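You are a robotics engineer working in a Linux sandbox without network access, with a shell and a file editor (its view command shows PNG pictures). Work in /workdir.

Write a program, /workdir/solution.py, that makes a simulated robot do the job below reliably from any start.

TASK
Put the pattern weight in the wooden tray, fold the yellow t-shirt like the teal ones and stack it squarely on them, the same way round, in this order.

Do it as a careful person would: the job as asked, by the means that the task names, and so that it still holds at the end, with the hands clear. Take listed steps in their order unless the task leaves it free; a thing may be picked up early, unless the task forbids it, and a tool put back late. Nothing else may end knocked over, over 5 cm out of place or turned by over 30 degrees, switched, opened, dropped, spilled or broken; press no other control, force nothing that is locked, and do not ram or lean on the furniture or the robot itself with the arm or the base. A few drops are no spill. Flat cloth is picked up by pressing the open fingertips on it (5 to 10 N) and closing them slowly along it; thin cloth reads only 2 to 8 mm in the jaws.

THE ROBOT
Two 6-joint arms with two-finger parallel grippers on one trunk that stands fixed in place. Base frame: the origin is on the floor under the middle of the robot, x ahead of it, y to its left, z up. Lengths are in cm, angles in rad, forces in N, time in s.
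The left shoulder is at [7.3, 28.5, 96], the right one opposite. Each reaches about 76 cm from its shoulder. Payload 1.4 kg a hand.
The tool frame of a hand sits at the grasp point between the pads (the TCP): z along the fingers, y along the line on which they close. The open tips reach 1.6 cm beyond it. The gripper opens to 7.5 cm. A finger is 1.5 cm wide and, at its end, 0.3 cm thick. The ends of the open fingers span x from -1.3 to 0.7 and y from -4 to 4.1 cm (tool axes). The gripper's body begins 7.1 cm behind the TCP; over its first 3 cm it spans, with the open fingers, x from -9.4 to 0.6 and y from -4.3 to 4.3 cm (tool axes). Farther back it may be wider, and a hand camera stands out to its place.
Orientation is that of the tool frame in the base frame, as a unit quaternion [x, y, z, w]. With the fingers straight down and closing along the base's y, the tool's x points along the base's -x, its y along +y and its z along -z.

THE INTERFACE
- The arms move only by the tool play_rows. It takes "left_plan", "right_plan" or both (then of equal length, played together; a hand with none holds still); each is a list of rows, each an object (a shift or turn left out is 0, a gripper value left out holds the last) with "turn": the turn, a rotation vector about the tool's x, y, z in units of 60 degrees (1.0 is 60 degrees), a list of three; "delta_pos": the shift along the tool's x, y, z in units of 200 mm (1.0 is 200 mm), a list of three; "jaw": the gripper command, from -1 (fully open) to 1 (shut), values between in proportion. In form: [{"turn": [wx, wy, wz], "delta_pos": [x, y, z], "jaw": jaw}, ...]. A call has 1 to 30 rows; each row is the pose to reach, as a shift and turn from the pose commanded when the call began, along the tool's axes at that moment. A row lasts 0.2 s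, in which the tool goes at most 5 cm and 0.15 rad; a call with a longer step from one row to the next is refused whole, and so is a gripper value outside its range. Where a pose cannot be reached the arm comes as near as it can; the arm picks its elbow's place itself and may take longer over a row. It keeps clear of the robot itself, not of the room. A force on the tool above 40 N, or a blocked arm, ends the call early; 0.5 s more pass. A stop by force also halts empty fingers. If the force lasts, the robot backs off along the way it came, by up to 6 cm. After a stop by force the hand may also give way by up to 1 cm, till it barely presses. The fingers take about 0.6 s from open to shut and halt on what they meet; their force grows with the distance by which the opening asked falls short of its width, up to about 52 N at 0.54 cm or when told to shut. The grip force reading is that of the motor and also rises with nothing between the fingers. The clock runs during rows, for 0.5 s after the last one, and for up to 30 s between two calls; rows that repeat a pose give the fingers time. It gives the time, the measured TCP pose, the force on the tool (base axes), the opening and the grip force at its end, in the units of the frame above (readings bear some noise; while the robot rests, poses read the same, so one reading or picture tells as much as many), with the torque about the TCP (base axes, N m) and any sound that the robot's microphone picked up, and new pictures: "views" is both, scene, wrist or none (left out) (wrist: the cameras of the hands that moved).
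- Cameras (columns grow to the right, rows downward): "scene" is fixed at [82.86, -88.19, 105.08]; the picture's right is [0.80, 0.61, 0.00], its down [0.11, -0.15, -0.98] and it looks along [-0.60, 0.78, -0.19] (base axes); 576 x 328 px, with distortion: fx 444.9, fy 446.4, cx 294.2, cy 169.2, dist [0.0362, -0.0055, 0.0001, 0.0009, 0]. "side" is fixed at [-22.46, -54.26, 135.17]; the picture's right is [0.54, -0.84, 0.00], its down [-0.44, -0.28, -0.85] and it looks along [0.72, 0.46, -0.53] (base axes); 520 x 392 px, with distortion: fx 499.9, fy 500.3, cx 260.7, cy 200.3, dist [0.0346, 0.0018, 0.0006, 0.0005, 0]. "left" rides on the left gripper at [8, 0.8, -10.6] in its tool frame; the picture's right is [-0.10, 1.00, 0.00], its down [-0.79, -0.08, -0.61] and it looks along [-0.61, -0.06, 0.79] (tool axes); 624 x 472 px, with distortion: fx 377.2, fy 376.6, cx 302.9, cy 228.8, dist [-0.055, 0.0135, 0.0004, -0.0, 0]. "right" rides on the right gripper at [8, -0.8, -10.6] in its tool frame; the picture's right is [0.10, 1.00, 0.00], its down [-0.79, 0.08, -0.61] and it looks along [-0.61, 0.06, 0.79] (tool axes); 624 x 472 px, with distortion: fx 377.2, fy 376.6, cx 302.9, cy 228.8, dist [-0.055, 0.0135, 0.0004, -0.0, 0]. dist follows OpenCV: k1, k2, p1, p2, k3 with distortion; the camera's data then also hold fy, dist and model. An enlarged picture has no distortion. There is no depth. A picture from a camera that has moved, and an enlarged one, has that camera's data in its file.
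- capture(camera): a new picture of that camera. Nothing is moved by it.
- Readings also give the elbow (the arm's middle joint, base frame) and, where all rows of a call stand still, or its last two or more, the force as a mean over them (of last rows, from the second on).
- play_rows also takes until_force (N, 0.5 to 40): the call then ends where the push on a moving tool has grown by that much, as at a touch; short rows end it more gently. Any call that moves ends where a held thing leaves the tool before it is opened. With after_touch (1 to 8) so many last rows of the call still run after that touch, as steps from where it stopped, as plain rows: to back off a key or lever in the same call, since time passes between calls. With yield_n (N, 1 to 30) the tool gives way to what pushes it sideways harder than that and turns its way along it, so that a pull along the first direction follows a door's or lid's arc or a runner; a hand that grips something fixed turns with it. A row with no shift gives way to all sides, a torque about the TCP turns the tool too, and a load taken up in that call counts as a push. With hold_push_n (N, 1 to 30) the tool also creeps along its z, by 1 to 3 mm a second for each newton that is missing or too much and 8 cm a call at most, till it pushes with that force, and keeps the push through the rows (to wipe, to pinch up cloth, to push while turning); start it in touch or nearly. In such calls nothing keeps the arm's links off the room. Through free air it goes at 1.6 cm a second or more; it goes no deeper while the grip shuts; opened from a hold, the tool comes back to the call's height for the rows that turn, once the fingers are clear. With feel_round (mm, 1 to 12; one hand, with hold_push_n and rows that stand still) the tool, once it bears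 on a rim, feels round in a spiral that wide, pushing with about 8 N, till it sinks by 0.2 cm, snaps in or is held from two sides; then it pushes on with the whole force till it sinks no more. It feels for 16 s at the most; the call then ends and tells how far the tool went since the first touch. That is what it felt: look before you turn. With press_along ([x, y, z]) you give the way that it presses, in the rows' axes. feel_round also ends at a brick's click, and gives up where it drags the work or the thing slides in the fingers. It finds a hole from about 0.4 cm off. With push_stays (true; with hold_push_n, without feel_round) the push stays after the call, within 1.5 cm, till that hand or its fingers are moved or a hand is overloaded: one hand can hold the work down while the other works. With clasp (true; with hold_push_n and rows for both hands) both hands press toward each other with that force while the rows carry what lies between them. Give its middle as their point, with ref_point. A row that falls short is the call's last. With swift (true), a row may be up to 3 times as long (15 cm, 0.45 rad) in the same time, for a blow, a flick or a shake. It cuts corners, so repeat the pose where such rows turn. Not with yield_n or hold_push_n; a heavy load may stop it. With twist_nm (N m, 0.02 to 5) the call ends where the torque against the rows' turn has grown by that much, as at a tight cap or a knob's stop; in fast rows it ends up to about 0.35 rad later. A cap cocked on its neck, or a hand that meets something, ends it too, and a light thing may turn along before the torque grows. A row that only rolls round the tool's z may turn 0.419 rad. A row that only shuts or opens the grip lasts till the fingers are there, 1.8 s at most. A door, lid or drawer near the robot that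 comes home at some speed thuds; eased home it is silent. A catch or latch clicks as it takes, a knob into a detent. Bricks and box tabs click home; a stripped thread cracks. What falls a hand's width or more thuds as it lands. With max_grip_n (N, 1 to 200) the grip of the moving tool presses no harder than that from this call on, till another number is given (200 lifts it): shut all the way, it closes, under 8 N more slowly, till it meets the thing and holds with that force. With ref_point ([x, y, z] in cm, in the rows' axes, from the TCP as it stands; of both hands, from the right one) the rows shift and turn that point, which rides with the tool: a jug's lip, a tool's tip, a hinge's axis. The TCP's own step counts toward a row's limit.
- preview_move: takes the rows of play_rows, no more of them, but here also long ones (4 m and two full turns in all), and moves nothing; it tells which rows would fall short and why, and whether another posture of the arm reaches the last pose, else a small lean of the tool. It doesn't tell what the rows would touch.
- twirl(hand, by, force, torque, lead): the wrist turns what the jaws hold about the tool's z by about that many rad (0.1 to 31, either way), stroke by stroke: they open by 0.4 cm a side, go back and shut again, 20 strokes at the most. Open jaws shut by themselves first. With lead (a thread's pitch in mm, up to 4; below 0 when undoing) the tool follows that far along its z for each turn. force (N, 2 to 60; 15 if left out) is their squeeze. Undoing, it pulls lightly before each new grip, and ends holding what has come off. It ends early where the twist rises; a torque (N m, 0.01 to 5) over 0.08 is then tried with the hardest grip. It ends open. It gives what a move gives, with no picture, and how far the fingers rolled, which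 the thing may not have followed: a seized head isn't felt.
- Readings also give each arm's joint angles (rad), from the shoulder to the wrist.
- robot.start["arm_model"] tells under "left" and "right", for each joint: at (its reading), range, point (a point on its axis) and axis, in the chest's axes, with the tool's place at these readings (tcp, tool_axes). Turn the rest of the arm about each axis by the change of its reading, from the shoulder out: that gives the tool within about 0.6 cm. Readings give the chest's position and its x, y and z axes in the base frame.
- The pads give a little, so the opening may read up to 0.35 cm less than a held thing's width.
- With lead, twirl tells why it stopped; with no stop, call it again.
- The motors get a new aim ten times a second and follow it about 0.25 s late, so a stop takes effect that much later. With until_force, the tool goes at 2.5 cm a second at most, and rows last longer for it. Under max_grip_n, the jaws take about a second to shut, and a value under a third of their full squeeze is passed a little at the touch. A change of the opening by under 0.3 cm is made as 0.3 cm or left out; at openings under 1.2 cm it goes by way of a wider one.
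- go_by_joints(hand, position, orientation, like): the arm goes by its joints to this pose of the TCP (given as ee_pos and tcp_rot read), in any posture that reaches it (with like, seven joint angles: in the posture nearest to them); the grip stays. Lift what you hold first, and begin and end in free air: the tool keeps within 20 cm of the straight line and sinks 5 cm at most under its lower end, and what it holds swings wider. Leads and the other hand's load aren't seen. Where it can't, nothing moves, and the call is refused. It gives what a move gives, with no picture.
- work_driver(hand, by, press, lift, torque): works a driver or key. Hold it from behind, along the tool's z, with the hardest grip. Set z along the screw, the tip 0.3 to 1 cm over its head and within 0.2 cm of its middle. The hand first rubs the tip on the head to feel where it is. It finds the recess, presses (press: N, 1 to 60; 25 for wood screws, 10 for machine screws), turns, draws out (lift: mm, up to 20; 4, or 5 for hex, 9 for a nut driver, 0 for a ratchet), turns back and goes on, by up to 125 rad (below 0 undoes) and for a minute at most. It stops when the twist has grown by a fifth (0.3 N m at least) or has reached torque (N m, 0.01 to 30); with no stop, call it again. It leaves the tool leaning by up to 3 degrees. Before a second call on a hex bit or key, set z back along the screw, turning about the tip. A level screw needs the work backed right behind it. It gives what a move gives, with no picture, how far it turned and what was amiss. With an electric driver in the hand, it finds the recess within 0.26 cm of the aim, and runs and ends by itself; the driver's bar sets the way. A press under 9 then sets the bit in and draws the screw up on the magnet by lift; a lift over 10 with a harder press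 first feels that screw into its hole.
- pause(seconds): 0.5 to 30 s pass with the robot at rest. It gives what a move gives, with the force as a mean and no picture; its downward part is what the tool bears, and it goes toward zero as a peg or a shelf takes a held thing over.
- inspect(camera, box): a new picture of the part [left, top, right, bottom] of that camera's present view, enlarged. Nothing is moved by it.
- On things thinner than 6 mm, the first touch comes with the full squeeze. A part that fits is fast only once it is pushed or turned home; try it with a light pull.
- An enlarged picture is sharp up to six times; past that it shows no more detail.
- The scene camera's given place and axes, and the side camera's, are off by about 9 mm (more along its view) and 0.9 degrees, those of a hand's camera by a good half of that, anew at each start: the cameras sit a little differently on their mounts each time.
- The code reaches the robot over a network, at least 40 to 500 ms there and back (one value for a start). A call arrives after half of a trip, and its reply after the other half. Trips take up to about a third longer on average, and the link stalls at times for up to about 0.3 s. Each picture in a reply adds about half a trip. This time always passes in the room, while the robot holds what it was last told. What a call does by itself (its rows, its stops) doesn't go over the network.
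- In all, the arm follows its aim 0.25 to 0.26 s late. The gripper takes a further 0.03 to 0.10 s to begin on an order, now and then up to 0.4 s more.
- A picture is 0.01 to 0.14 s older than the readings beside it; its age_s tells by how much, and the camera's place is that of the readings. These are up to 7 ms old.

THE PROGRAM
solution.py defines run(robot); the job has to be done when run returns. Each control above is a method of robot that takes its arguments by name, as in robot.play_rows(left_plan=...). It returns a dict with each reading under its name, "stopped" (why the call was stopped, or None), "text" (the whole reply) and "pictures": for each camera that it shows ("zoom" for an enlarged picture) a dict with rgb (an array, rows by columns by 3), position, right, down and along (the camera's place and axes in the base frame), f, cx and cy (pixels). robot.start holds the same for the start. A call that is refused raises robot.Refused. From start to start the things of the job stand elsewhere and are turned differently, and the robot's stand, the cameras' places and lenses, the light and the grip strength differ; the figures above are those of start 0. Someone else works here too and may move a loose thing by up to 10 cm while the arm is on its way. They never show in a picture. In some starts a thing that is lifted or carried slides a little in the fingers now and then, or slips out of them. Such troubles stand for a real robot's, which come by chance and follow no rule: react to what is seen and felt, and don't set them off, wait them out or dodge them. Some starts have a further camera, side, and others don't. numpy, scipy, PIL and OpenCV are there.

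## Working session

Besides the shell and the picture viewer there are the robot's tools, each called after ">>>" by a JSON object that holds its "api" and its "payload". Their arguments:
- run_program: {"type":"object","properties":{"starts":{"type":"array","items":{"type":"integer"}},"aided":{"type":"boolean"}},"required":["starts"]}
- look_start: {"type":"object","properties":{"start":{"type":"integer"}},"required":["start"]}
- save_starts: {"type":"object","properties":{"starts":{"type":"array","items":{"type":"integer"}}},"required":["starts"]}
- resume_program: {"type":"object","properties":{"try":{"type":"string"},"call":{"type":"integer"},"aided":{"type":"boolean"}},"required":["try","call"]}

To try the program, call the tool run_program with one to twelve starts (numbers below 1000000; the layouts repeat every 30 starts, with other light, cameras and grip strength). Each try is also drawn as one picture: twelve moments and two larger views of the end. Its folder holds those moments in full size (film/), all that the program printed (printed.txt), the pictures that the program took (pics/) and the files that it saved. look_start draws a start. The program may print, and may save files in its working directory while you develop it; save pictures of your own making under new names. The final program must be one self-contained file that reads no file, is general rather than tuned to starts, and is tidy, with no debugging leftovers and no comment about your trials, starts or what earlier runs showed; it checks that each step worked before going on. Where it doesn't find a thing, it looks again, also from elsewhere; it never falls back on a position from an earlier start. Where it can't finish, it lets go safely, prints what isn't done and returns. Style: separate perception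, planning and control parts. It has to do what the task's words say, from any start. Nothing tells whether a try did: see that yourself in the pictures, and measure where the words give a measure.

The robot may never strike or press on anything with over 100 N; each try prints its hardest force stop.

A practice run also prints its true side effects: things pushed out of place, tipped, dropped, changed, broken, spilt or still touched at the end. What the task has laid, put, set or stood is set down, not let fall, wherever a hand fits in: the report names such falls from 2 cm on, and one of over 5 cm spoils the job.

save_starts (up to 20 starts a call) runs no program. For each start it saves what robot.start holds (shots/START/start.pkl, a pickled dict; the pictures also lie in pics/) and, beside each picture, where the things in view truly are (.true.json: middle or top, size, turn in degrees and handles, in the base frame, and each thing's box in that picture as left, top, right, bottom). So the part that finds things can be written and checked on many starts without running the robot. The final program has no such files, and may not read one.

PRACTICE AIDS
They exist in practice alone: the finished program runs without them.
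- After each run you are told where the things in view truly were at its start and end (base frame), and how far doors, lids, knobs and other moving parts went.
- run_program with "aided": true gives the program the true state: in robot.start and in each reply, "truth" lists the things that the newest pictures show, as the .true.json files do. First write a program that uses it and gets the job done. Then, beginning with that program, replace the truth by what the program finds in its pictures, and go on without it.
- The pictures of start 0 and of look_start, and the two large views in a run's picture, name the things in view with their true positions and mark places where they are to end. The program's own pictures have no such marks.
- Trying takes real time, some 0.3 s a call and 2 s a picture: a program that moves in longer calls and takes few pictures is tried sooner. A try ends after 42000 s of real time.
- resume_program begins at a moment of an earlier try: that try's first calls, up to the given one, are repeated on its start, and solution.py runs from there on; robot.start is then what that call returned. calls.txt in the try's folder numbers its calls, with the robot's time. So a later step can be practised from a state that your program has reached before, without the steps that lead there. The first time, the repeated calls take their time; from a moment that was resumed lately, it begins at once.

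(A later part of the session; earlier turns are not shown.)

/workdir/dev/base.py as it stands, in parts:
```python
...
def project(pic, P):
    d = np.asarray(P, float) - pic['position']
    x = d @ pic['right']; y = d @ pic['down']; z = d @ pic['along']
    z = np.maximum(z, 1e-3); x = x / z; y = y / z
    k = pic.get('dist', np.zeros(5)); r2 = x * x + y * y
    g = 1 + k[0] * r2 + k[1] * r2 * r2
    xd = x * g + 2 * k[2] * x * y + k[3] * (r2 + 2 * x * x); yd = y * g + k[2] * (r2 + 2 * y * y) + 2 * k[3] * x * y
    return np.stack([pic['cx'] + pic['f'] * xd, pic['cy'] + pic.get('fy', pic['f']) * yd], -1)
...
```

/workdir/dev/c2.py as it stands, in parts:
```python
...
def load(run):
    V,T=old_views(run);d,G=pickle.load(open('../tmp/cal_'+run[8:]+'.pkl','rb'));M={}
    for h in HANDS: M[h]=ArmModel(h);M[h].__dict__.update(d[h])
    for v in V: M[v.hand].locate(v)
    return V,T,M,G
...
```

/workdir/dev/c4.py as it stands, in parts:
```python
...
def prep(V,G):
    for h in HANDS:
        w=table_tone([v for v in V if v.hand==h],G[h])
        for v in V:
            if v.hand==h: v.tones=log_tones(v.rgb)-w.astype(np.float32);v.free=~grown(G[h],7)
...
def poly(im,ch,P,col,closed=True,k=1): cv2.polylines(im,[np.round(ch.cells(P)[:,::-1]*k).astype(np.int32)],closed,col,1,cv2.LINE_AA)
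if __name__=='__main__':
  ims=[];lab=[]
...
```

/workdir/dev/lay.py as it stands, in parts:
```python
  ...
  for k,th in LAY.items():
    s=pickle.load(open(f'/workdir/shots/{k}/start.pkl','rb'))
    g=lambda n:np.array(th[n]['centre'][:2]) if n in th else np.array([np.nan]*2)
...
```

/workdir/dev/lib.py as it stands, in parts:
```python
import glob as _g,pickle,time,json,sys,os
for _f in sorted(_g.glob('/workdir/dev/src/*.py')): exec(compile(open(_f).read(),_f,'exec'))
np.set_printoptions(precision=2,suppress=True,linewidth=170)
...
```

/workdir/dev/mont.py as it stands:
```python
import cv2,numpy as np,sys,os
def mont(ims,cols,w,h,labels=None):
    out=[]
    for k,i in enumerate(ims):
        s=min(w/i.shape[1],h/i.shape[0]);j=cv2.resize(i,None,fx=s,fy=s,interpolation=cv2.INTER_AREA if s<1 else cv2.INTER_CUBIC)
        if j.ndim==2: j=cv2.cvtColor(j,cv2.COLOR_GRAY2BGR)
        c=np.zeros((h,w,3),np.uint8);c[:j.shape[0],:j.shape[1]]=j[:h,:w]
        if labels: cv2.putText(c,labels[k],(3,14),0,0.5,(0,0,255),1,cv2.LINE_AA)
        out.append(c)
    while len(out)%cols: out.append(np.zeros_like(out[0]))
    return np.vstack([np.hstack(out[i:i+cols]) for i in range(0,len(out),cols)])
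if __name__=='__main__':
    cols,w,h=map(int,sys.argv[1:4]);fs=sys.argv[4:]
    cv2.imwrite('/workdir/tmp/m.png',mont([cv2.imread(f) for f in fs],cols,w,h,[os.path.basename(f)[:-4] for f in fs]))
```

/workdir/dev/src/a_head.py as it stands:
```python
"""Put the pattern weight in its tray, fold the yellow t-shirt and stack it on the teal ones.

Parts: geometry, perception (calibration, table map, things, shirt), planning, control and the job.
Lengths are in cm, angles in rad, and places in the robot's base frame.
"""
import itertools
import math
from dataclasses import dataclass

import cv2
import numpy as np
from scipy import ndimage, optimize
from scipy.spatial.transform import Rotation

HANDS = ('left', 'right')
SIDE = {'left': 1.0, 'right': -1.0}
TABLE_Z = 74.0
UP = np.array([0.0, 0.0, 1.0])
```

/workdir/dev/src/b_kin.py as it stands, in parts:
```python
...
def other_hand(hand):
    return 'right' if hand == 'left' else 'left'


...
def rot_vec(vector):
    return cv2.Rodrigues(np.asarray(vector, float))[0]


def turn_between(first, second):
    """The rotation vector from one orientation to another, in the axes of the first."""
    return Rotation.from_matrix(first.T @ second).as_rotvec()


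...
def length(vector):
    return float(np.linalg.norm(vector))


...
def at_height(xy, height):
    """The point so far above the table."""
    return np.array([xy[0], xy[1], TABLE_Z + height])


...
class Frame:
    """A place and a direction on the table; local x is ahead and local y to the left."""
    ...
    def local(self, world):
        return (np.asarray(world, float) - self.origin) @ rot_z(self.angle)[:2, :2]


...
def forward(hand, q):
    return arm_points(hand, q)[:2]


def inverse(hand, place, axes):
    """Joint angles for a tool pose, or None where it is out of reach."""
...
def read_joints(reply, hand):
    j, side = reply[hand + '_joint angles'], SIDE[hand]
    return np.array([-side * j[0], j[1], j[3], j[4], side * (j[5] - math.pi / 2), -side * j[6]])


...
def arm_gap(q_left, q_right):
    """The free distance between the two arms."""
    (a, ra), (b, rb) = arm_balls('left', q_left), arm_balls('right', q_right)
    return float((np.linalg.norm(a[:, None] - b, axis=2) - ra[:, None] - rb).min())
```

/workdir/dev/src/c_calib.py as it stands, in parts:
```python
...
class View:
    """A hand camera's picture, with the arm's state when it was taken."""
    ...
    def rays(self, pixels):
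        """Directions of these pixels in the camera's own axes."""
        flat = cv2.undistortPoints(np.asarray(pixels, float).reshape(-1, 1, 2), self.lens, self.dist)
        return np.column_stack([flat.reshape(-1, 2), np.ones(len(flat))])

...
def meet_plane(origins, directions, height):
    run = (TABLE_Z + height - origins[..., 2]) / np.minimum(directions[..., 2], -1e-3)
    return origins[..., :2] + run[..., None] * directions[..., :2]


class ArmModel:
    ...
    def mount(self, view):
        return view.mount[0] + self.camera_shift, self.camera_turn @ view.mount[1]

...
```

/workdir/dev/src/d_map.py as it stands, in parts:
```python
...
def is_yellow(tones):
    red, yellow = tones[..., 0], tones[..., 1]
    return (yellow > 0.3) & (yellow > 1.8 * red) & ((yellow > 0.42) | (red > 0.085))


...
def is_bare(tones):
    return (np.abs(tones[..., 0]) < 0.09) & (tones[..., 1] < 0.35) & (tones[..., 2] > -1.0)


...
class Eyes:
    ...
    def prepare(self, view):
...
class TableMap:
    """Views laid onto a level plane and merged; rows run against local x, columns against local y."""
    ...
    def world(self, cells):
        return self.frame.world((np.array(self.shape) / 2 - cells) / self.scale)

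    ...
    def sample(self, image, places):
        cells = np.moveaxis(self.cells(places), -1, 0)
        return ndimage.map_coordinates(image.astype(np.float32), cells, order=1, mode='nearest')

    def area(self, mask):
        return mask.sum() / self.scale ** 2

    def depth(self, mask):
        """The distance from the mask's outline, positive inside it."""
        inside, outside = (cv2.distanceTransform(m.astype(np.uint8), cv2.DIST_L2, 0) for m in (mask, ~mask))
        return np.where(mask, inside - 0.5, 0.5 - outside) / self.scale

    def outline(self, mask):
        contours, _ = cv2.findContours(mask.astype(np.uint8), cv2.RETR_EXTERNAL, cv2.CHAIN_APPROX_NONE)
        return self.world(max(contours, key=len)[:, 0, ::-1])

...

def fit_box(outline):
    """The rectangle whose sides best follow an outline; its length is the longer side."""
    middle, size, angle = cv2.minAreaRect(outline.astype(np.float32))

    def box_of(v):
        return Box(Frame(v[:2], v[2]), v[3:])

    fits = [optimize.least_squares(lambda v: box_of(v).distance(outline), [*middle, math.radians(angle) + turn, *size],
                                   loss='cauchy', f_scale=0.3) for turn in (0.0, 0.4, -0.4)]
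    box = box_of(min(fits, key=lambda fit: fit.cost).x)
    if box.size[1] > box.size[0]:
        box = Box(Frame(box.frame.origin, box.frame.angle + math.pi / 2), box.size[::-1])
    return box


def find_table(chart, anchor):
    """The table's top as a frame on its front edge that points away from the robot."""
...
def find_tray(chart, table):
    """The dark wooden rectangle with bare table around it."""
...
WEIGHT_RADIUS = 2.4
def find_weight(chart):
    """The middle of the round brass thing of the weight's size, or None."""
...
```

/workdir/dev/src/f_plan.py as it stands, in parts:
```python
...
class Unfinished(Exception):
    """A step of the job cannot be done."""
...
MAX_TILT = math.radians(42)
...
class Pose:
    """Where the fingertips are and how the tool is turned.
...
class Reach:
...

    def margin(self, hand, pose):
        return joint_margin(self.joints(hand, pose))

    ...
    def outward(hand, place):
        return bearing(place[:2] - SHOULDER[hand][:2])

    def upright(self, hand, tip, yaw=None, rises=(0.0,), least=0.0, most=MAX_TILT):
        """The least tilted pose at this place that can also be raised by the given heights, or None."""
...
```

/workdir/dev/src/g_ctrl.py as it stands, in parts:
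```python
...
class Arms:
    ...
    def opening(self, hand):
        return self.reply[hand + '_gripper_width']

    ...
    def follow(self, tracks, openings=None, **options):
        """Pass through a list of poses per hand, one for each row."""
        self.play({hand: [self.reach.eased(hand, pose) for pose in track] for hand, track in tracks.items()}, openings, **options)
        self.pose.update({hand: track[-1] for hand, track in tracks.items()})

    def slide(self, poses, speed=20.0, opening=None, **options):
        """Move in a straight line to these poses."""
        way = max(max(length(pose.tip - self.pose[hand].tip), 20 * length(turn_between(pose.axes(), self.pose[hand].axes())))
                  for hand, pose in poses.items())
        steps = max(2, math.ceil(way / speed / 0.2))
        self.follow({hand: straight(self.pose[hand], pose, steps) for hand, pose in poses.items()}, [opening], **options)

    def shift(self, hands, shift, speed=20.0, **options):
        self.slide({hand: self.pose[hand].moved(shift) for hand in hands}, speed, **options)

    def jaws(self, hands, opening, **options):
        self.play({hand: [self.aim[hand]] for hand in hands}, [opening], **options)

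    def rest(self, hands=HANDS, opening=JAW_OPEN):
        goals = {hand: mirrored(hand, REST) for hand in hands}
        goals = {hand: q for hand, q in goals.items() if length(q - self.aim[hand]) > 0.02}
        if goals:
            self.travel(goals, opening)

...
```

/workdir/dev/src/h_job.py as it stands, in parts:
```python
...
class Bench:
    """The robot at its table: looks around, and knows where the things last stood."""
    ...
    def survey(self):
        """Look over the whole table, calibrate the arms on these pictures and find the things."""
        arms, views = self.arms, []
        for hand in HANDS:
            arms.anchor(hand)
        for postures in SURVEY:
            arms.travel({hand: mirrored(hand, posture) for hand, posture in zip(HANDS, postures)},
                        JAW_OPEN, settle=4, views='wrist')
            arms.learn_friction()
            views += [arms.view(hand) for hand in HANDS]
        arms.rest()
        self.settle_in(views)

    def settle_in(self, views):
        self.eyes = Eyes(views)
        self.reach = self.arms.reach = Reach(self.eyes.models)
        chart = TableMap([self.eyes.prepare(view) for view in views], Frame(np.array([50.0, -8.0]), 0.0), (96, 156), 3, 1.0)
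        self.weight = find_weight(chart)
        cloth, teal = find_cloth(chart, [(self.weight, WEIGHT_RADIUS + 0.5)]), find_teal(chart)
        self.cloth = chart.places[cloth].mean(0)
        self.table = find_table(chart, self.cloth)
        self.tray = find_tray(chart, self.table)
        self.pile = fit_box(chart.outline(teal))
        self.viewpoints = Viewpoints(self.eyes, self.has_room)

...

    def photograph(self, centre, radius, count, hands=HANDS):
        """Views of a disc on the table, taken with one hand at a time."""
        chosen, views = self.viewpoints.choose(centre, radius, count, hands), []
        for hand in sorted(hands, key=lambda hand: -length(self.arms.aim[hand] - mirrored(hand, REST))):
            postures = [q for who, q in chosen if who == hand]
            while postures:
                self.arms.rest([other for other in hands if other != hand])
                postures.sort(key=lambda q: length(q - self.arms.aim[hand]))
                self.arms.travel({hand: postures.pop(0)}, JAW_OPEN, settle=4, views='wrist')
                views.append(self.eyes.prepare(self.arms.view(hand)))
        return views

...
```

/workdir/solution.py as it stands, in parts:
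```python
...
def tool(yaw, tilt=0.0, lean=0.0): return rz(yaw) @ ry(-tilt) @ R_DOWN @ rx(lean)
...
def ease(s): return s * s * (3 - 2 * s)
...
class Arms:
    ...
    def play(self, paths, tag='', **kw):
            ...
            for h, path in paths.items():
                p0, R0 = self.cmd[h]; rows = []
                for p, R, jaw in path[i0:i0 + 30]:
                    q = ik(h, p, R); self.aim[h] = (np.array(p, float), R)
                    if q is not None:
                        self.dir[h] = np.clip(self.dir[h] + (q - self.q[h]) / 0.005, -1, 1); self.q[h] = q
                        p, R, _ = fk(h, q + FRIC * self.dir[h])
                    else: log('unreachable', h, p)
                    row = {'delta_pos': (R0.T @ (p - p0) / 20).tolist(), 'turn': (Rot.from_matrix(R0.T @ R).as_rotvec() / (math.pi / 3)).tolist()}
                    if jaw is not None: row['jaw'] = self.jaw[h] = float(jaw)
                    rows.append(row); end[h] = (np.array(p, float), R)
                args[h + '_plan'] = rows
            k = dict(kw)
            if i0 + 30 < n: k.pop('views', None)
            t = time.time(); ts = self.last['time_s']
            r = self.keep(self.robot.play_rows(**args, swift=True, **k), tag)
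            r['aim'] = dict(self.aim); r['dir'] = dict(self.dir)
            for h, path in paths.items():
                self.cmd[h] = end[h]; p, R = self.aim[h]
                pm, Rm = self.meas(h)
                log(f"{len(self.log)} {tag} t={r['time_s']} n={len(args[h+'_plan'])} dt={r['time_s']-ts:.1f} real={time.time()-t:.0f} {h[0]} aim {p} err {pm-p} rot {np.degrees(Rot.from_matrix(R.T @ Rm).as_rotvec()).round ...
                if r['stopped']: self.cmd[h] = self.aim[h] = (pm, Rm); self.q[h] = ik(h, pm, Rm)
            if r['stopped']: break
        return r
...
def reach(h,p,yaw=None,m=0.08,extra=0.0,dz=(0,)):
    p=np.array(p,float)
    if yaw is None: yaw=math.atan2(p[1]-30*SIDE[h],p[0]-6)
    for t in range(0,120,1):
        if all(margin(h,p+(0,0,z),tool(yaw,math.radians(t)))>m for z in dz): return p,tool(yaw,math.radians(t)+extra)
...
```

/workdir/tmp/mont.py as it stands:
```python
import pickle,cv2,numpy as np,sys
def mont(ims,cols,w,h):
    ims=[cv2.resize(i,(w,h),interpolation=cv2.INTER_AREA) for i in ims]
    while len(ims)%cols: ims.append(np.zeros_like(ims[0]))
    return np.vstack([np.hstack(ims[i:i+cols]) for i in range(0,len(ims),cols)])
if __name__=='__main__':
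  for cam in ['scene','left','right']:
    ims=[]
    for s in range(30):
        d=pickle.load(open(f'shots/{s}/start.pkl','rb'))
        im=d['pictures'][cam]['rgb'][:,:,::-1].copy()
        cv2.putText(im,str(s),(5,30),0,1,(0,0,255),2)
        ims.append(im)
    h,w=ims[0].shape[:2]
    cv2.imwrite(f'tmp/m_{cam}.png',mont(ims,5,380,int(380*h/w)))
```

View /workdir/tmp/m.png

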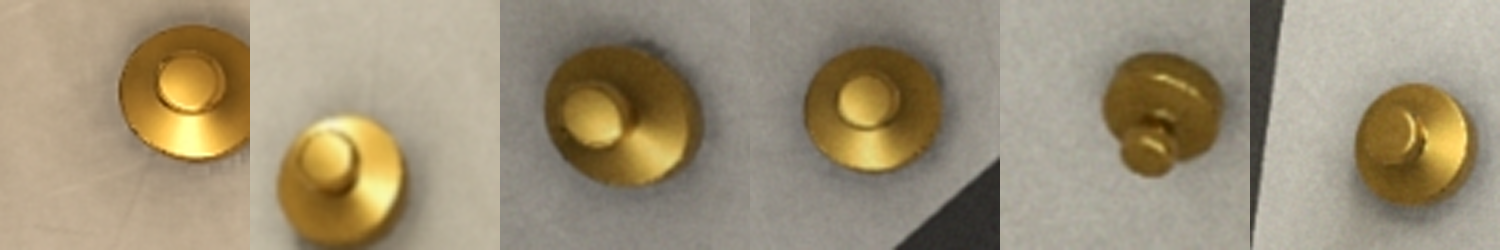

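```bash
cd /workdir/dev; sed -i 's/^from scipy import ndimage, optimize$/from scipy import ndimage, optimize, sparse/' src/a_head.py; cat >> src/f_plan.py <<'E'


def reach_distance(hand, places):
    return np.linalg.norm(np.asarray(places)[..., :2] - SHOULDER[hand][:2], axis=-1)


class Terrain:
    """A coarse grid of the table, for carrying something low and around what lies there."""
    STEP = 2.0

    def __init__(self, table, obstacles):
        """Each obstacle is a function that gives the distance to it, and its height."""
        self.places = np.stack(np.meshgrid(np.arange(10, 80, self.STEP), np.arange(-70, 60, self.STEP), indexing='ij'), -1)
        self.edge = table.local(self.places)[..., 0]
        distances = np.array([distance(self.places) for distance, _ in obstacles])
        self.room = np.minimum(distances.min(0), self.edge)
        self.heights = np.max([height * np.clip((7.5 - d) / 3, 0, 1) for d, (_, height) in zip(distances, obstacles)], axis=0)

    def cell(self, place):
        return int(np.linalg.norm(self.places - place, axis=-1).argmin())

    def handover(self, start):
        """A free spot that both hands reach with ease."""
        far = np.max([reach_distance(hand, self.places) for hand in HANDS], axis=0)
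        cost = np.maximum(far, 50) + 0.15 * np.linalg.norm(self.places - start, axis=-1) + 6 * np.maximum(7 - self.room, 0)
        return self.places.reshape(-1, 2)[cost.argmin()]

    def route(self, hand, start, goal):
        """Places from start to goal, and the height that has to be cleared at each."""
        out = reach_distance(hand, self.places)
        cost = (1 + 2 * self.heights + 5 * np.maximum(4 - self.edge, 0) + 3 * np.maximum(out - 59, 0) + 3 * np.maximum(24 - out, 0)).ravel()
        index = np.arange(cost.size).reshape(out.shape)
        links = [(index[:-1], index[1:], 1.0), (index[:, :-1], index[:, 1:], 1.0),
                 (index[:-1, :-1], index[1:, 1:], 1.41), (index[:-1, 1:], index[1:, :-1], 1.41)]
        a, b, size = (np.concatenate([np.broadcast_to(link[i], link[0].shape).ravel() for link in links]) for i in range(3))
        graph = sparse.csr_matrix((size * (cost[a] + cost[b]), (a, b)), shape=(cost.size,) * 2)
        previous = sparse.csgraph.dijkstra(graph, directed=False, indices=self.cell(goal), return_predecessors=True)[1]
        cells = [self.cell(start)]
        while previous[cells[-1]] >= 0:
            cells.append(previous[cells[-1]])
        places = np.vstack([start, start, self.places.reshape(-1, 2)[cells[1:-1]], goal, goal])
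        places[1:-1] = ndimage.uniform_filter1d(places, 3, axis=0)[1:-1]
        return places, self.heights.ravel()[[self.cell(place) for place in places]]
E
python3 - <<'E'
s=open('src/h_job.py').read()
s=s.replace('''        self.cloth = chart.places[cloth].mean(0)
        self.table = find_table(chart, self.cloth)
''','''        self.cloth = Patch(chart, cloth)
        self.table = find_table(chart, self.cloth.middle)
''')
s+='''

class WeightStep:
    """Puts the pattern weight in the tray, by way of a spot in the middle if no arm reaches both."""
    EASY_REACH = 61.0
    TRAY_FLOOR, TRAY_RIM = 0.5, 2.2
    GRIP_HEIGHT, CARRY_HEIGHT = 0.25, 1.6

    def __init__(self, bench):
        self.bench, self.arms, self.reach = bench, bench.arms, bench.reach

    def run(self):
        bench = self.bench
        for _ in range(8):
            if bench.tray.distance(bench.weight) < -WEIGHT_RADIUS:
                return
            try:
                self.move_on()
            except Blocked:
                bench.let_go()
            self.look_again()
        raise Unfinished('the pattern weight is not in the tray')

    def look_again(self):
        bench = self.bench
        for radius, count in ((16, 3), (30, 6), (45, 10)):
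            chart = bench.chart(bench.weight, radius, count, 1.0, 4)
            weight = find_weight(chart)
            if weight is not None:
                bench.weight = weight
                if length(weight - bench.tray.frame.origin) > 8:
                    chart = bench.chart(bench.tray.frame.origin, 20, 3, 1.0, 4)
                bench.tray = find_tray(chart, bench.table) or bench.tray
                return
        raise Unfinished('the pattern weight is lost from sight')

    def move_on(self):
        """Carry the weight to the tray, or to where the other hand can take it there."""
        bench = self.bench
        terrain = Terrain(bench.table, [(bench.cloth.distance, 7.0), (bench.pile.distance, 4.2), (bench.tray.distance, self.TRAY_RIM)])
        spots = bench.tray.frame.world([(x * (bench.tray.size[0] / 2 - 6), 0) for x in (0, -1, 1)])
        options = [(max(reach_distance(hand, [bench.weight, spot])) + 0.4 * length(spot - spots[0]), hand, spot)
                   for hand in HANDS for spot in spots if spot[0] > 17]
        distance, hand, goal = min(options, key=lambda option: option[0])
        near_hand = min(HANDS, key=lambda hand: reach_distance(hand, bench.weight))
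        direct = distance < self.EASY_REACH or near_hand == min(HANDS, key=lambda hand: reach_distance(hand, goal))
        if not direct and reach_distance(other_hand(near_hand), bench.weight) > self.EASY_REACH:
            hand, goal = near_hand, terrain.handover(bench.weight)
        else:
            direct = True
        places, _ = terrain.route(hand, bench.weight, goal)
        poses = [self.reach.upright(hand, at_height(place, 0), rises=(0, 5), most=1.0) for place in places[::2]]
        if self.pick_up(hand, min(MAX_TILT, max(pose.tilt for pose in poses if pose))):
            self.carry(hand, *terrain.route(hand, bench.weight, goal), direct)

    def sight(self, hand):
        """The hand's present picture as a map of what lies around its fingers."""
        view = self.bench.eyes.prepare(self.arms.view(hand))
        return TableMap([view], Frame(self.arms.tip(hand)[:2], 0.0), (30, 30), 8, 0.7)

    def pick_up(self, hand, tilt):
        bench, arms = self.bench, self.arms

        def above(height):
            return {hand: Pose(at_height(bench.weight, height), self.reach.outward(hand, bench.weight), tilt)}

        arms.rest([other_hand(hand)])
        arms.go(above(12), JAW_OPEN)
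        for height in (8.0, 4.5):
            for _ in range(3):
                arms.slide(above(height), settle=3, views='wrist')
                seen = find_weight(self.sight(hand))
                if seen is None:
                    return False
                moved, bench.weight = length(seen - bench.weight), seen
                if moved < 1.2:
                    break
        arms.slide(above(self.GRIP_HEIGHT), 6.0, settle=2)
        arms.jaws([hand], 0.0, settle=1)
        if self.holds(hand):
            return True
        bench.let_go()
        return False

    def holds(self, hand):
        return abs(self.arms.opening(hand) - 2 * WEIGHT_RADIUS + 0.2) < 0.7

    def carry(self, hand, places, heights, into_tray):
        bench, arms = self.bench, self.arms
        held, grip = arms.pose[hand], arms.tip(hand)[2] - TABLE_Z

        def over(place, height):
            return Pose(at_height(place, grip + height), self.reach.outward(hand, place), held.tilt)

        track = [over(place, height + self.CARRY_HEIGHT) for place, height in zip(places, heights)]
        arms.slide({hand: track[0]}, 6.0)
        for first in range(0, len(track), 9):
            bench.weight = arms.tip(hand)[:2]
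            if not self.holds(hand):
                return bench.let_go()
            arms.follow({hand: track[first:first + 9]})
        floor = self.TRAY_FLOOR if into_tray else 0.0
        if into_tray and not self.is_over_tray(hand):
            back = np.flatnonzero(heights == heights.min())[-1]
            arms.follow({hand: track[back:][::-1]})
            places, floor = places[:back + 1], 0.0
        bench.weight = places[-1]
        arms.slide({hand: over(places[-1], floor - 0.25)}, 4.0, settle=1)
        return bench.let_go()

    def is_over_tray(self, hand):
        """Whether there is wood all around the held weight, as far as the hand's camera sees."""
        self.arms.play({hand: [self.arms.aim[hand]]}, settle=1, views='wrist')
        chart = self.sight(hand)
        near = chart.seen & (np.linalg.norm(chart.places - self.arms.tip(hand)[:2], axis=-1) < 4.0)
        return is_bare(chart.tones)[near].sum() < 0.1 * near.sum() + 1
'''
s=s.replace('''    def photograph(self''','''    def let_go(self):
        """Open the hands that are down at the table and raise them."""
        arms = self.arms
        low = [hand for hand in HANDS if arms.tip(hand)[2] < TABLE_Z + 12]
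        if low:
            arms.jaws(low, JAW_OPEN, settle=1)
            arms.pose.update({hand: self.reach.pose(hand, arms.aim[hand]) for hand in low})
            arms.shift(low, 12 * UP)

    def photograph(self''')
open('src/h_job.py','w').write(s)
s=open('src/f_plan.py').read()
s=s.replace('''    def margin(self, hand, pose):''','''    def pose(self, hand, q):
        place, axes = self.models[hand].tool(q, 0)
        yaw, tilt, lean = Rotation.from_matrix(axes @ TOOL_DOWN).as_euler('ZYX')
        return Pose(place + TIP_Z * axes[:, 2], yaw, -tilt, -lean)

    def margin(self, hand, pose):''')
open('src/f_plan.py','w').write(s)
s=open('src/d_map.py').read()
s=s.replace('''def fit_box(outline):''','''class Patch:
    """An area of any shape on a map."""

    def __init__(self, chart, mask):
        self.chart, self.mask = chart, mask
        self.depth, self.outline = chart.depth(mask), chart.outline(mask)
        self.middle, self.area = chart.places[mask].mean(0), chart.area(mask)

    def distance(self, places):
        return -self.chart.sample(self.depth, places)


def fit_box(outline):''')
open('src/d_map.py','w').write(s)
E
cat > harness.py <<'E'


# ---- development harness (not part of the final program) ----
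import pickle, time, traceback, json, os
np.set_printoptions(precision=1, suppress=True, linewidth=200)
LAYOUT={(52.6, -12.9): 0, (48.0, -8.1): 1, (53.7, -11.4): 2, (51.2, -7.0): 3, (35.7, 31.7): 4, (57.3, -4.3): 5, (55.1, 7.0): 6, (35.6, -0.3): 7, (41.2, -18.2): 8, (35.4, -7.8): 9, (40.2, -7.5): 10, (46.4, -7.7): 11, (52.1, -7.2): 12, (56.8, -6.1): 13, (49.8, -4.9): 14, (41.9, -11.3): 15, (46.1, -3.0): 16, (47.7, -18.1): 17, (53.0, -20.6): 18, (45.9, -5.0): 19, (39.4, -9.4): 20, (48.7, 0.9): 21, (49.3, -9.4): 22, (35.7, 27.2): 23, (43.2, -4.5): 24, (53.9, -4.4): 25, (51.4, -0.3): 26, (59.3, 6.5): 27, (56.9, -11.8): 28, (60.3, -8.5): 29}
class DEV:
    f = None; t0 = time.time(); n = 0; truth = {}; nchart = 0; bench = None; tag = ''
def log(*a):
    if DEV.f is None: DEV.f = open('log.txt', 'w')
    print(*a, file=DEV.f, flush=True)
def note_truth(r):
    for t in r.get('truth') or []:
        if 'centre' in t: DEV.truth[t['name'] + ('0' if 'teal' in t['name'] and t['centre'][2] < 76 else '')] = t
def rgb_of(t):
    g = t[..., 2]; return np.clip(np.exp(np.stack([g - t[..., 1], g, g + t[..., 0]], -1)) * 190 - 8, 0, 255).astype(np.uint8)
def caller():
    st = [f.name for f in traceback.extract_stack()]
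    skip = {'caller', 'call', 'send', 'play', 'run', 'take', '<module>', '_run_code', '_run_module_as_main', 'main', '_take', '<lambda>', 'devrun'}
    return '/'.join([s for s in st if s not in skip][-3:])
_take = Arms.take
def take(self, r):
    ts = self.reply['time_s']; _take(self, r); DEV.n += 1; note_truth(r); s = ''
    for h in HANDS:
        if h in getattr(DEV, 'moved', HANDS):
            p, R = self.reach.models[h].tool(self.aim[h], 0); p = p + TIP_Z * R[:, 2]
            s += f" |{h[0]} {self.tip(h) - (0, 0, 74)} e{self.tip(h) - p} F{np.round(r[h + '_ft_force']).astype(int)} w{r[h + '_gripper_width']:.2f}"
    log(f"{DEV.n} t{r['time_s']:.0f} +{r['time_s'] - ts:.1f} R{time.time() - DEV.t0:.0f} {caller()}{s}", r['stopped'] or '')
Arms.take = take
_send = Arms.send
def send(self, rows, options):
    DEV.moved = list(rows[0][0]); _send(self, rows, options)
Arms.send = send
def slim(v):
    return dict(hand=v.hand, q=v.q, way=v.way, other_q=v.other_q, jpg=cv2.imencode('.png', v.rgb)[1], lens=v.lens, dist=v.dist, mount=v.mount, place=v.place, axes=v.axes, free=np.packbits(v.free) if v.free is not None else None)
def dump_chart(ch, tag):
    DEV.nchart += 1; name = f'ch{DEV.nchart:02d}_{tag}'
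    cv2.imwrite(name + '.png', rgb_of(ch.tones))
    pickle.dump(dict(views=[slim(v) for v in ch.views], frame=(ch.frame.origin, ch.frame.angle), shape=ch.shape, scale=ch.scale, height=ch.height, truth=dict(DEV.truth), call=DEV.n, whites=DEV.bench.eyes.whites), open(name + '.pkl', 'wb'))
    log('CHART', name, 'call', DEV.n)
_settle = Bench.settle_in
def settle_in(self, views):
    DEV.bench = self
    pickle.dump([slim(v) for v in views], open('survey.pkl', 'wb'))
    _settle(self, views); dump_chart(self.cloth.chart, 'survey') if 0 else None
    log('misfit', self.eyes.misfit, 'friction', [np.degrees(f).round(2).tolist() for f in self.arms.friction.values()], 'options', len(self.viewpoints.options))
    log('weight', self.weight, DEV.truth.get('pattern weight', {}).get('centre'), 'tray', self.tray, 'table', self.table)
Bench.settle_in = settle_in
def devrun(robot, body):
    note_truth(robot.start)
    y = DEV.truth.get('yellow t-shirt'); DEV.layout = y and LAYOUT.get(tuple(y['centre'][:2]))
    try: body(robot)
    except Exception:
        log(traceback.format_exc()); print(traceback.format_exc()[-600:])
    print('real %.0f' % (time.time() - DEV.t0))
E
cat > x1.py <<'E'
def body(robot):
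    b = Bench(robot); b.survey(); WeightStep(b).run(); b.arms.rest()
    print('misfit %.2f' % b.eyes.misfit)
def run(robot): devrun(robot, body)
E
cat > build.sh <<'E'
#!/bin/bash
cd /workdir/dev; if [ -z "$1" ]; then cat src/*.py > ../solution.py; else cat src/*.py harness.py "$@" > ../solution.py; fi; python3 -c "compile(open('/workdir/solution.py').read(),'s','exec')"
E
chmod +x build.sh; ./build.sh x1.py
cat > fake.py <<'E'
# dry run: kinematics only, pictures rendered from an ortho mosaic of an old run
from c4 import *
import runpy
class Fake:
    class Refused(Exception): pass
    def __init__(s,k):
        s.start=pickle.load(open(f'/workdir/shots/{k}/start.pkl','rb'))
        V,T,M,G=load(f'../runs/007_start{k}');prep(V,G);s.G=G
        s.ch=TableMap(V,Frame(np.array([50.,-8]),0),(110,170),6,0.7);s.im=rgb_of(s.ch.tones)[:,:,::-1].copy()
        s.im=np.clip(s.im+cv2.GaussianBlur(np.random.default_rng(0).normal(size=s.im.shape[:2])*14,(0,0),1.5)[...,None],0,255).astype(np.uint8)
        s.start['truth']=list(T.values());s.st=dict(s.start);s.pose={h:forward(h,read_joints(s.start,h)) for h in HANDS}
        s.v={h:View(h,s.start['pictures'][h],read_joints(s.start,h),0,0) for h in HANDS};s.weight=True
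    def rep(s,views=()):
        r=dict(s.st);r['pictures']={}
        for h in HANDS:
            q=inverse(h,*s.pose[h]);sg=SIDE[h]
            r[h+'_joint angles']=[-sg*q[0],q[1],0,q[2],q[3],sg*q[4]+math.pi/2,-sg*q[5]]
            if h in views:
                v=s.v[h];p,R=s.pose[h];v.place=p+R@v.mount[0];v.axes=R@v.mount[1]
                if not hasattr(v,'rr'): v.rr=v.rays(np.moveaxis(np.indices((472,624))[::-1],0,-1).reshape(-1,2))
                c=s.ch.cells(meet_plane(v.place,v.rr@v.axes.T,0.3)).reshape(472,624,2)[...,::-1].astype(np.float32)
                im=cv2.remap(s.im,np.ascontiguousarray(c),None,cv2.INTER_LINEAR,borderValue=(170,170,170));im[s.G[h]]=30
                r['pictures'][h]=dict(s.start['pictures'][h],rgb=im,position=v.place,right=v.axes[:,0],down=v.axes[:,1],along=v.axes[:,2])
        return r
    def go_by_joints(s,hand,position,orientation):
        s.pose[hand]=(np.array(position),Rotation.from_quat(orientation).as_matrix());return s.rep()
    def pause(s,seconds): return s.rep()
    def play_rows(s,**k):
        mv=[]
        for h in HANDS:
            if h+'_plan' not in k: continue
            mv.append(h);p0,R0=s.pose[h];pp,Rp=p0,R0;assert len(k[h+'_plan'])<=30
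            for i,r in enumerate(k[h+'_plan']):
                p=p0+R0@np.array(r['delta_pos'])*20;R=R0@rot_vec(np.array(r['turn'])*np.pi/3)
                if length(p-pp)>15 or length(turn_between(Rp,R))>0.45: print('TOO LONG',h,i,p)
                if inverse(h,p,R) is None: print('UNREACH',h,p)
                pp,Rp=p,R
                if 'jaw' in r: w=(1-r['jaw'])*3.75;s.st[h+'_gripper_width']=max(w,4.7 if s.weight else 0.4)
            s.pose[h]=(p,R);n=len(k[h+'_plan'])
        g=arm_gap(*(inverse(h,*s.pose[h]) for h in HANDS))
        if g<0: print('GAP',round(g,1))
        s.st['time_s']+=0.2*n+0.6
        return s.rep(mv if k.get('views') in('wrist','both') else ())
if __name__=='__main__':
    for k in sys.argv[1:]:
        os.chdir('/workdir/dev');f=Fake(int(k));os.makedirs('/workdir/tmp/fake',exist_ok=True);os.chdir('/workdir/tmp/fake');runpy.run_path('/workdir/solution.py')['run'](f);print(k,f.st['time_s'])
E
python3 fake.py 0; sed -n 14,50p ../tmp/fake/log.txt | cut -c1-200
```

```text
Traceback (most recent call last):
  File "/workdir/solution.py", line 1189, in devrun
    try: body(robot)
         ~~~~^^^^^^^
  File "/workdir/solution.py", line 1194, in body
    b = Bench(robot); b.survey(); WeightStep(b).run(); b.arms.rest()
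                                  ~~~~~~~~~~~~~~~~~^^
  File "/workdir/solution.py", line 1043, in run
    raise Unfinished('the pattern weight is not in the tray')
<run_path>.Unfinished: the pattern weight is not in the tray

real 11
0 237.60000000000005
14 t33 +2.2 R1 survey/rest/travel |l [24.9 30.  24.8] e[-0.   0.  -0.1] F[1 1 0] w7.50 |r [ 24.6 -30.   24.7] e[-0.3 -0.  -0.1] F[-1  0  0] w7.50 
misfit 0.2547602557987204 friction [[0.15, 0.48, 0.4, 0.36, 0.27, 0.24], [0.15, 0.48, 0.4, 0.36, 0.27, 0.24]] options 2972
weight [ 52.3 -33.7] [53.4, -35.1, 75.8] tray Box(frame=Frame(origin=array([48.8, 12.7]), angle=np.float64(3.13388703260845)), size=array([18.3, 11.9])) table Frame(origin=array([27.7,  0.5]), angle=n
15 t35 +1.8 R8 pick_up/go/travel |r [ 52.6 -33.8  11.8] e[ 0.3 -0.1 -0.2] F[-1  0  0] w7.50 
16 t36 +1.6 R8 pick_up/slide/follow |r [ 52.1 -33.7   7.4] e[-0.2 -0.1 -0.6] F[-1  0  0] w7.50 
17 t38 +1.6 R8 pick_up/slide/follow |r [ 52.1 -34.2   3.9] e[-0.3 -0.1 -0.6] F[-1  0  0] w7.50 
18 t40 +1.8 R8 pick_up/slide/follow |r [ 51.9 -34.1  -0.3] e[-0.3 -0.  -0.6] F[-1  0  0] w7.50 
19 t41 +1.0 R8 move_on/pick_up/jaws |r [ 51.9 -34.1  -0.3] e[-0.3 -0.  -0.6] F[-1  0  0] w4.70 
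20 t42 +1.0 R8 carry/slide/follow |r [ 52.3 -34.1   1.7] e[ 0.1 -0.1  0.5] F[-1  0  0] w4.70 
21 t44 +2.4 R8 move_on/carry/follow |r [ 38.  -21.8   1.5] e[-0.   0.2  0.2] F[-1  0  0] w4.70 
22 t47 +2.4 R8 move_on/carry/follow |r [35.8 -3.9  1. ] e[-0.2  0.1 -0.2] F[-1  0  0] w4.70 
23 t49 +2.4 R8 move_on/carry/follow |r [45.4 12.8  3.1] e[-0.3  0.1 -0.4] F[-1  0  0] w4.70 
24 t50 +1.0 R8 move_on/carry/is_over_tray |r [45.4 12.8  3.1] e[-0.3  0.1 -0.4] F[-1  0  0] w4.70 
25 t52 +1.8 R8 carry/slide/follow |r [45.3 12.7 -0.8] e[-0.4 -0.  -0.7] F[-1  0  0] w4.70 
26 t53 +1.0 R8 carry/let_go/jaws |r [45.3 12.7 -0.8] e[-0.4 -0.  -0.7] F[-1  0  0] w7.50 
27 t54 +1.2 R8 shift/slide/follow |r [45.6 13.  12.7] e[-0.1  0.2  0.7] F[-1  0  0] w7.50 
28 t57 +2.6 R8 photograph/rest/travel |r [ 24.5 -29.8  24.1] e[-0.3  0.  -0. ] F[-1  0  0] w7.50 
29 t60 +3.0 R8 chart/photograph/travel |l [44.  19.6 29.5] e[ 0.1 -0.1 -0.1] F[1 1 0] w7.50 
30 t63 +3.8 R8 chart/photograph/travel |l [48.7 15.  24.9] e[ 0.1  0.1 -0.1] F[1 1 0] w7.50 
31 t66 +2.2 R8 chart/photograph/travel |l [43.9 12.8 30.1] e[-0.3  0.   0. ] F[1 1 0] w7.50 
32 t67 +1.8 R8 chart/photograph/travel |l [40.4  6.4 30.1] e[-0.3  0.1  0. ] F[1 1 0] w7.50 
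33 t72 +4.2 R8 chart/photograph/travel |l [36.  17.2 37.9] e[-0.2  0.2  0.1] F[1 1 0] w7.50 
34 t74 +2.0 R8 chart/photograph/travel |l [34.6 10.1 38.6] e[-0.2  0.2  0.1] F[1 1 0] w7.50 
35 t76 +2.0 R8 chart/photograph/travel |l [38.7 14.4 49.8] e[-0.1  0.4  0.5] F[1 1 0] w7.50 
36 t78 +2.2 R8 chart/photograph/travel |l [51.4 24.3 40.9] e[ 0.1  0.  -0.2] F[1 1 0] w7.50 
37 t80 +2.6 R8 photograph/rest/travel |l [24.9 29.8 24.6] e[-0. -0. -0.] F[1 1 0] w7.50 
38 t84 +3.6 R8 chart/photograph/travel |r [42.4 -2.4 40.6] e[ 0.   0.2 -0.2] F[-1  0  0] w7.50 
39 t87 +2.8 R9 photograph/rest/travel |r [ 24.8 -29.8  24.1] e[-0.  0. -0.] F[-1  0  0] w7.50 
40 t90 +3.2 R9 chart/photograph/travel |l [41.4 10.8 33.8] e[ 0.  -0.1 -0. ] F[1 1 0] w7.50 
41 t94 +4.0 R9 chart/photograph/travel |l [48.7 15.  24.9] e[ 0.1  0.1 -0.1] F[1 1 0] w7.50 
42 t96 +2.2 R9 chart/photograph/travel |l [40.4  6.4 30.1] e[-0.3  0.1  0. ] F[1 1 0] w7.50 
43 t99 +3.0 R9 pick_up/go/travel |l [81.7 17.7 11.9] e[ 0.1  0.3 -0.1] F[1 1 0] w7.50 
44 t101 +1.6 R9 pick_up/slide/follow |l [81.5 17.7  7.2] e[-0.1  0.3 -0.8] F[1 1 0] w7.50 
45 t104 +3.4 R9 chart/photograph/travel |l [63.5 19.7 35.3] e[-0.3 -0.   0.1] F[1 1 0] w7.50 
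46 t106 +1.8 R9 chart/photograph/travel |l [60.7 15.4 38.8] e[-0.2  0.   0.2] F[1 1 0] w7.50 
47 t108 +1.8 R9 chart/photograph/travel |l [64.  13.5 27.1] e[-0.  -0.1 -0.2] F[1 1 0] w7.50 
48 t110 +2.4 R9 chart/photograph/travel |l [41.1 11.1 34. ] e[-0.2  0.2  0.1] F[1 1 0] w7.50 
```

```bash
cd /workdir/dev; cat > t3.py <<'E'
from c4 import *
for run in sorted(glob.glob('../runs/007_*')):
    V,T,M,G=load(run);prep(V,G);o=[]
    ch=TableMap(V,Frame(np.array([50.,-8]),0),(96,156),3,1.0)
    w=find_weight(ch);ch2=ch;ch.tones[np.linalg.norm(ch.places-w,axis=-1)<4]=0;b=find_weight(ch)
    for p in (w,b):
        if p is None: o.append(None);continue
        c=TableMap(V,Frame(p,0),(8,8),8,1.0);ins=np.linalg.norm(c.places-p,axis=-1)<1.7
        s=[np.std(l[ins][:,2]) for l,wt in zip(c.layers,c.weights) if wt[ins].min()>0]
        g=[np.mean(np.hypot(*np.gradient(l[...,2]))[ins])*8 for l,wt in zip(c.layers,c.weights) if wt[ins].min()>0]
        o.append((np.percentile(s,[0,50,100]),np.percentile(g,[0,50,100]),round(c.area(is_yellow(c.tones)),1)))
    print(run[-7:],*o)
D=[]
for run in sorted(glob.glob('../runs/006*')):
    for tag,r in pickle.load(open(run+'/log.pkl','rb')):
        for t in r.get('truth') or []:
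            if 'own_corners' in t and t['top_z']<80:
                P=np.array(t['own_corners']+[t['neck']]);D.append(np.linalg.norm(P[:,None]-P,axis=2))
print(np.max(D,0))
E
python3 t3.py | sed 's/array//g;s/np.float64//g'; python3 - <<'E'
import sys;sys.path.insert(0,'/workdir/dev')
from base import *
from mont import mont
def ortho(pic,z=74.3,xr=(15,70),yr=(-32,23),s=13):
    X,Y=np.meshgrid(np.arange(xr[1],xr[0],-1/s),np.arange(yr[1],yr[0],-1/s),indexing='ij')
    uv=project(pic,np.stack([X,Y,X*0+z],-1)).astype(np.float32)
    o=cv2.remap(pic['rgb'],uv[...,0],uv[...,1],cv2.INTER_CUBIC)[:,:,::-1].copy()
    for k in range(0,56,5):
        for j in range(0,56,5): cv2.circle(o,(k*s,j*s),1,(255,0,0),-1)
    return o
L=[r for t,r in pickle.load(open('/workdir/runs/006_start19/log.pkl','rb')) if t=='look']
cv2.imwrite('/workdir/tmp/m.png',np.hstack([ortho(L[1]['pictures']['right']),ortho(L[2]['pictures']['left'])]))
E
```

```text
_start0 (([0.19, 0.29, 0.37]), ([0.51, 0.64, 0.69]), (19.0)) (([0.03, 0.05, 0.09]), ([0.09, 0.16, 0.17]), (19.6))
_start1 (([0.16, 0.24, 0.38]), ([0.45, 0.57, 0.67]), (19.1)) (([0.03, 0.06, 0.1 ]), ([0.07, 0.16, 0.18]), (20.7))
start17 (([0.21, 0.33, 0.38]), ([0.52, 0.62, 0.77]), (18.7)) (([0.07, 0.1 , 0.15]), ([0.17, 0.19, 0.21]), (17.3))
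start18 (([0.18, 0.34, 0.4 ]), ([0.5 , 0.59, 0.62]), (17.8)) (([0.04, 0.05, 0.1 ]), ([0.09, 0.14, 0.16]), (18.9))
start23 (([0.3 , 0.36, 0.47]), ([0.63, 0.87, 1.21]), (17.5)) None
start27 (([0.31, 0.35, 0.4 ]), ([0.5 , 0.68, 0.77]), (17.6)) (([0.13, 0.14, 0.15]), ([0.21, 0.23, 0.26]), (24.5))
start28 (([0.18, 0.25, 0.37]), ([0.53, 0.62, 0.7 ]), (18.9)) (([0.06, 0.12, 0.21]), ([0.17, 0.23, 0.33]), (18.6))
start29 (([0.17, 0.3 , 0.42]), ([0.5 , 0.62, 0.65]), (18.1)) (([0.03, 0.07, 0.09]), ([0.09, 0.15, 0.2 ]), (19.6))
_start4 (([0.14, 0.18, 0.22]), ([0.36, 0.41, 0.49]), (19.3)) None
_start6 (([0.12, 0.27, 0.35]), ([0.3, 0.5, 0.6]), (17.9)) (([0.02, 0.03, 0.04]), ([0.05, 0.07, 0.11]), (22.5))
_start7 (([0.34, 0.35, 0.38]), ([0.63, 0.7 , 0.82]), (18.3)) (([0.05, 0.07, 0.13]), ([0.13, 0.18, 0.22]), (18.5))
_start9 (([0.35, 0.35, 0.36]), ([0.65, 0.67, 0.75]), (17.5)) (([0.03, 0.11, 0.2 ]), ([0.08, 0.2 , 0.26]), (20.8))
[[ 0.   25.42 38.35 20.91 35.28]
 [25.42  0.   27.23 28.76 34.63]
 [38.35 27.23  0.   35.61 21.48]
 [20.91 28.76 35.61  0.   24.22]
 [35.28 34.63 21.48 24.22  0.  ]]
```

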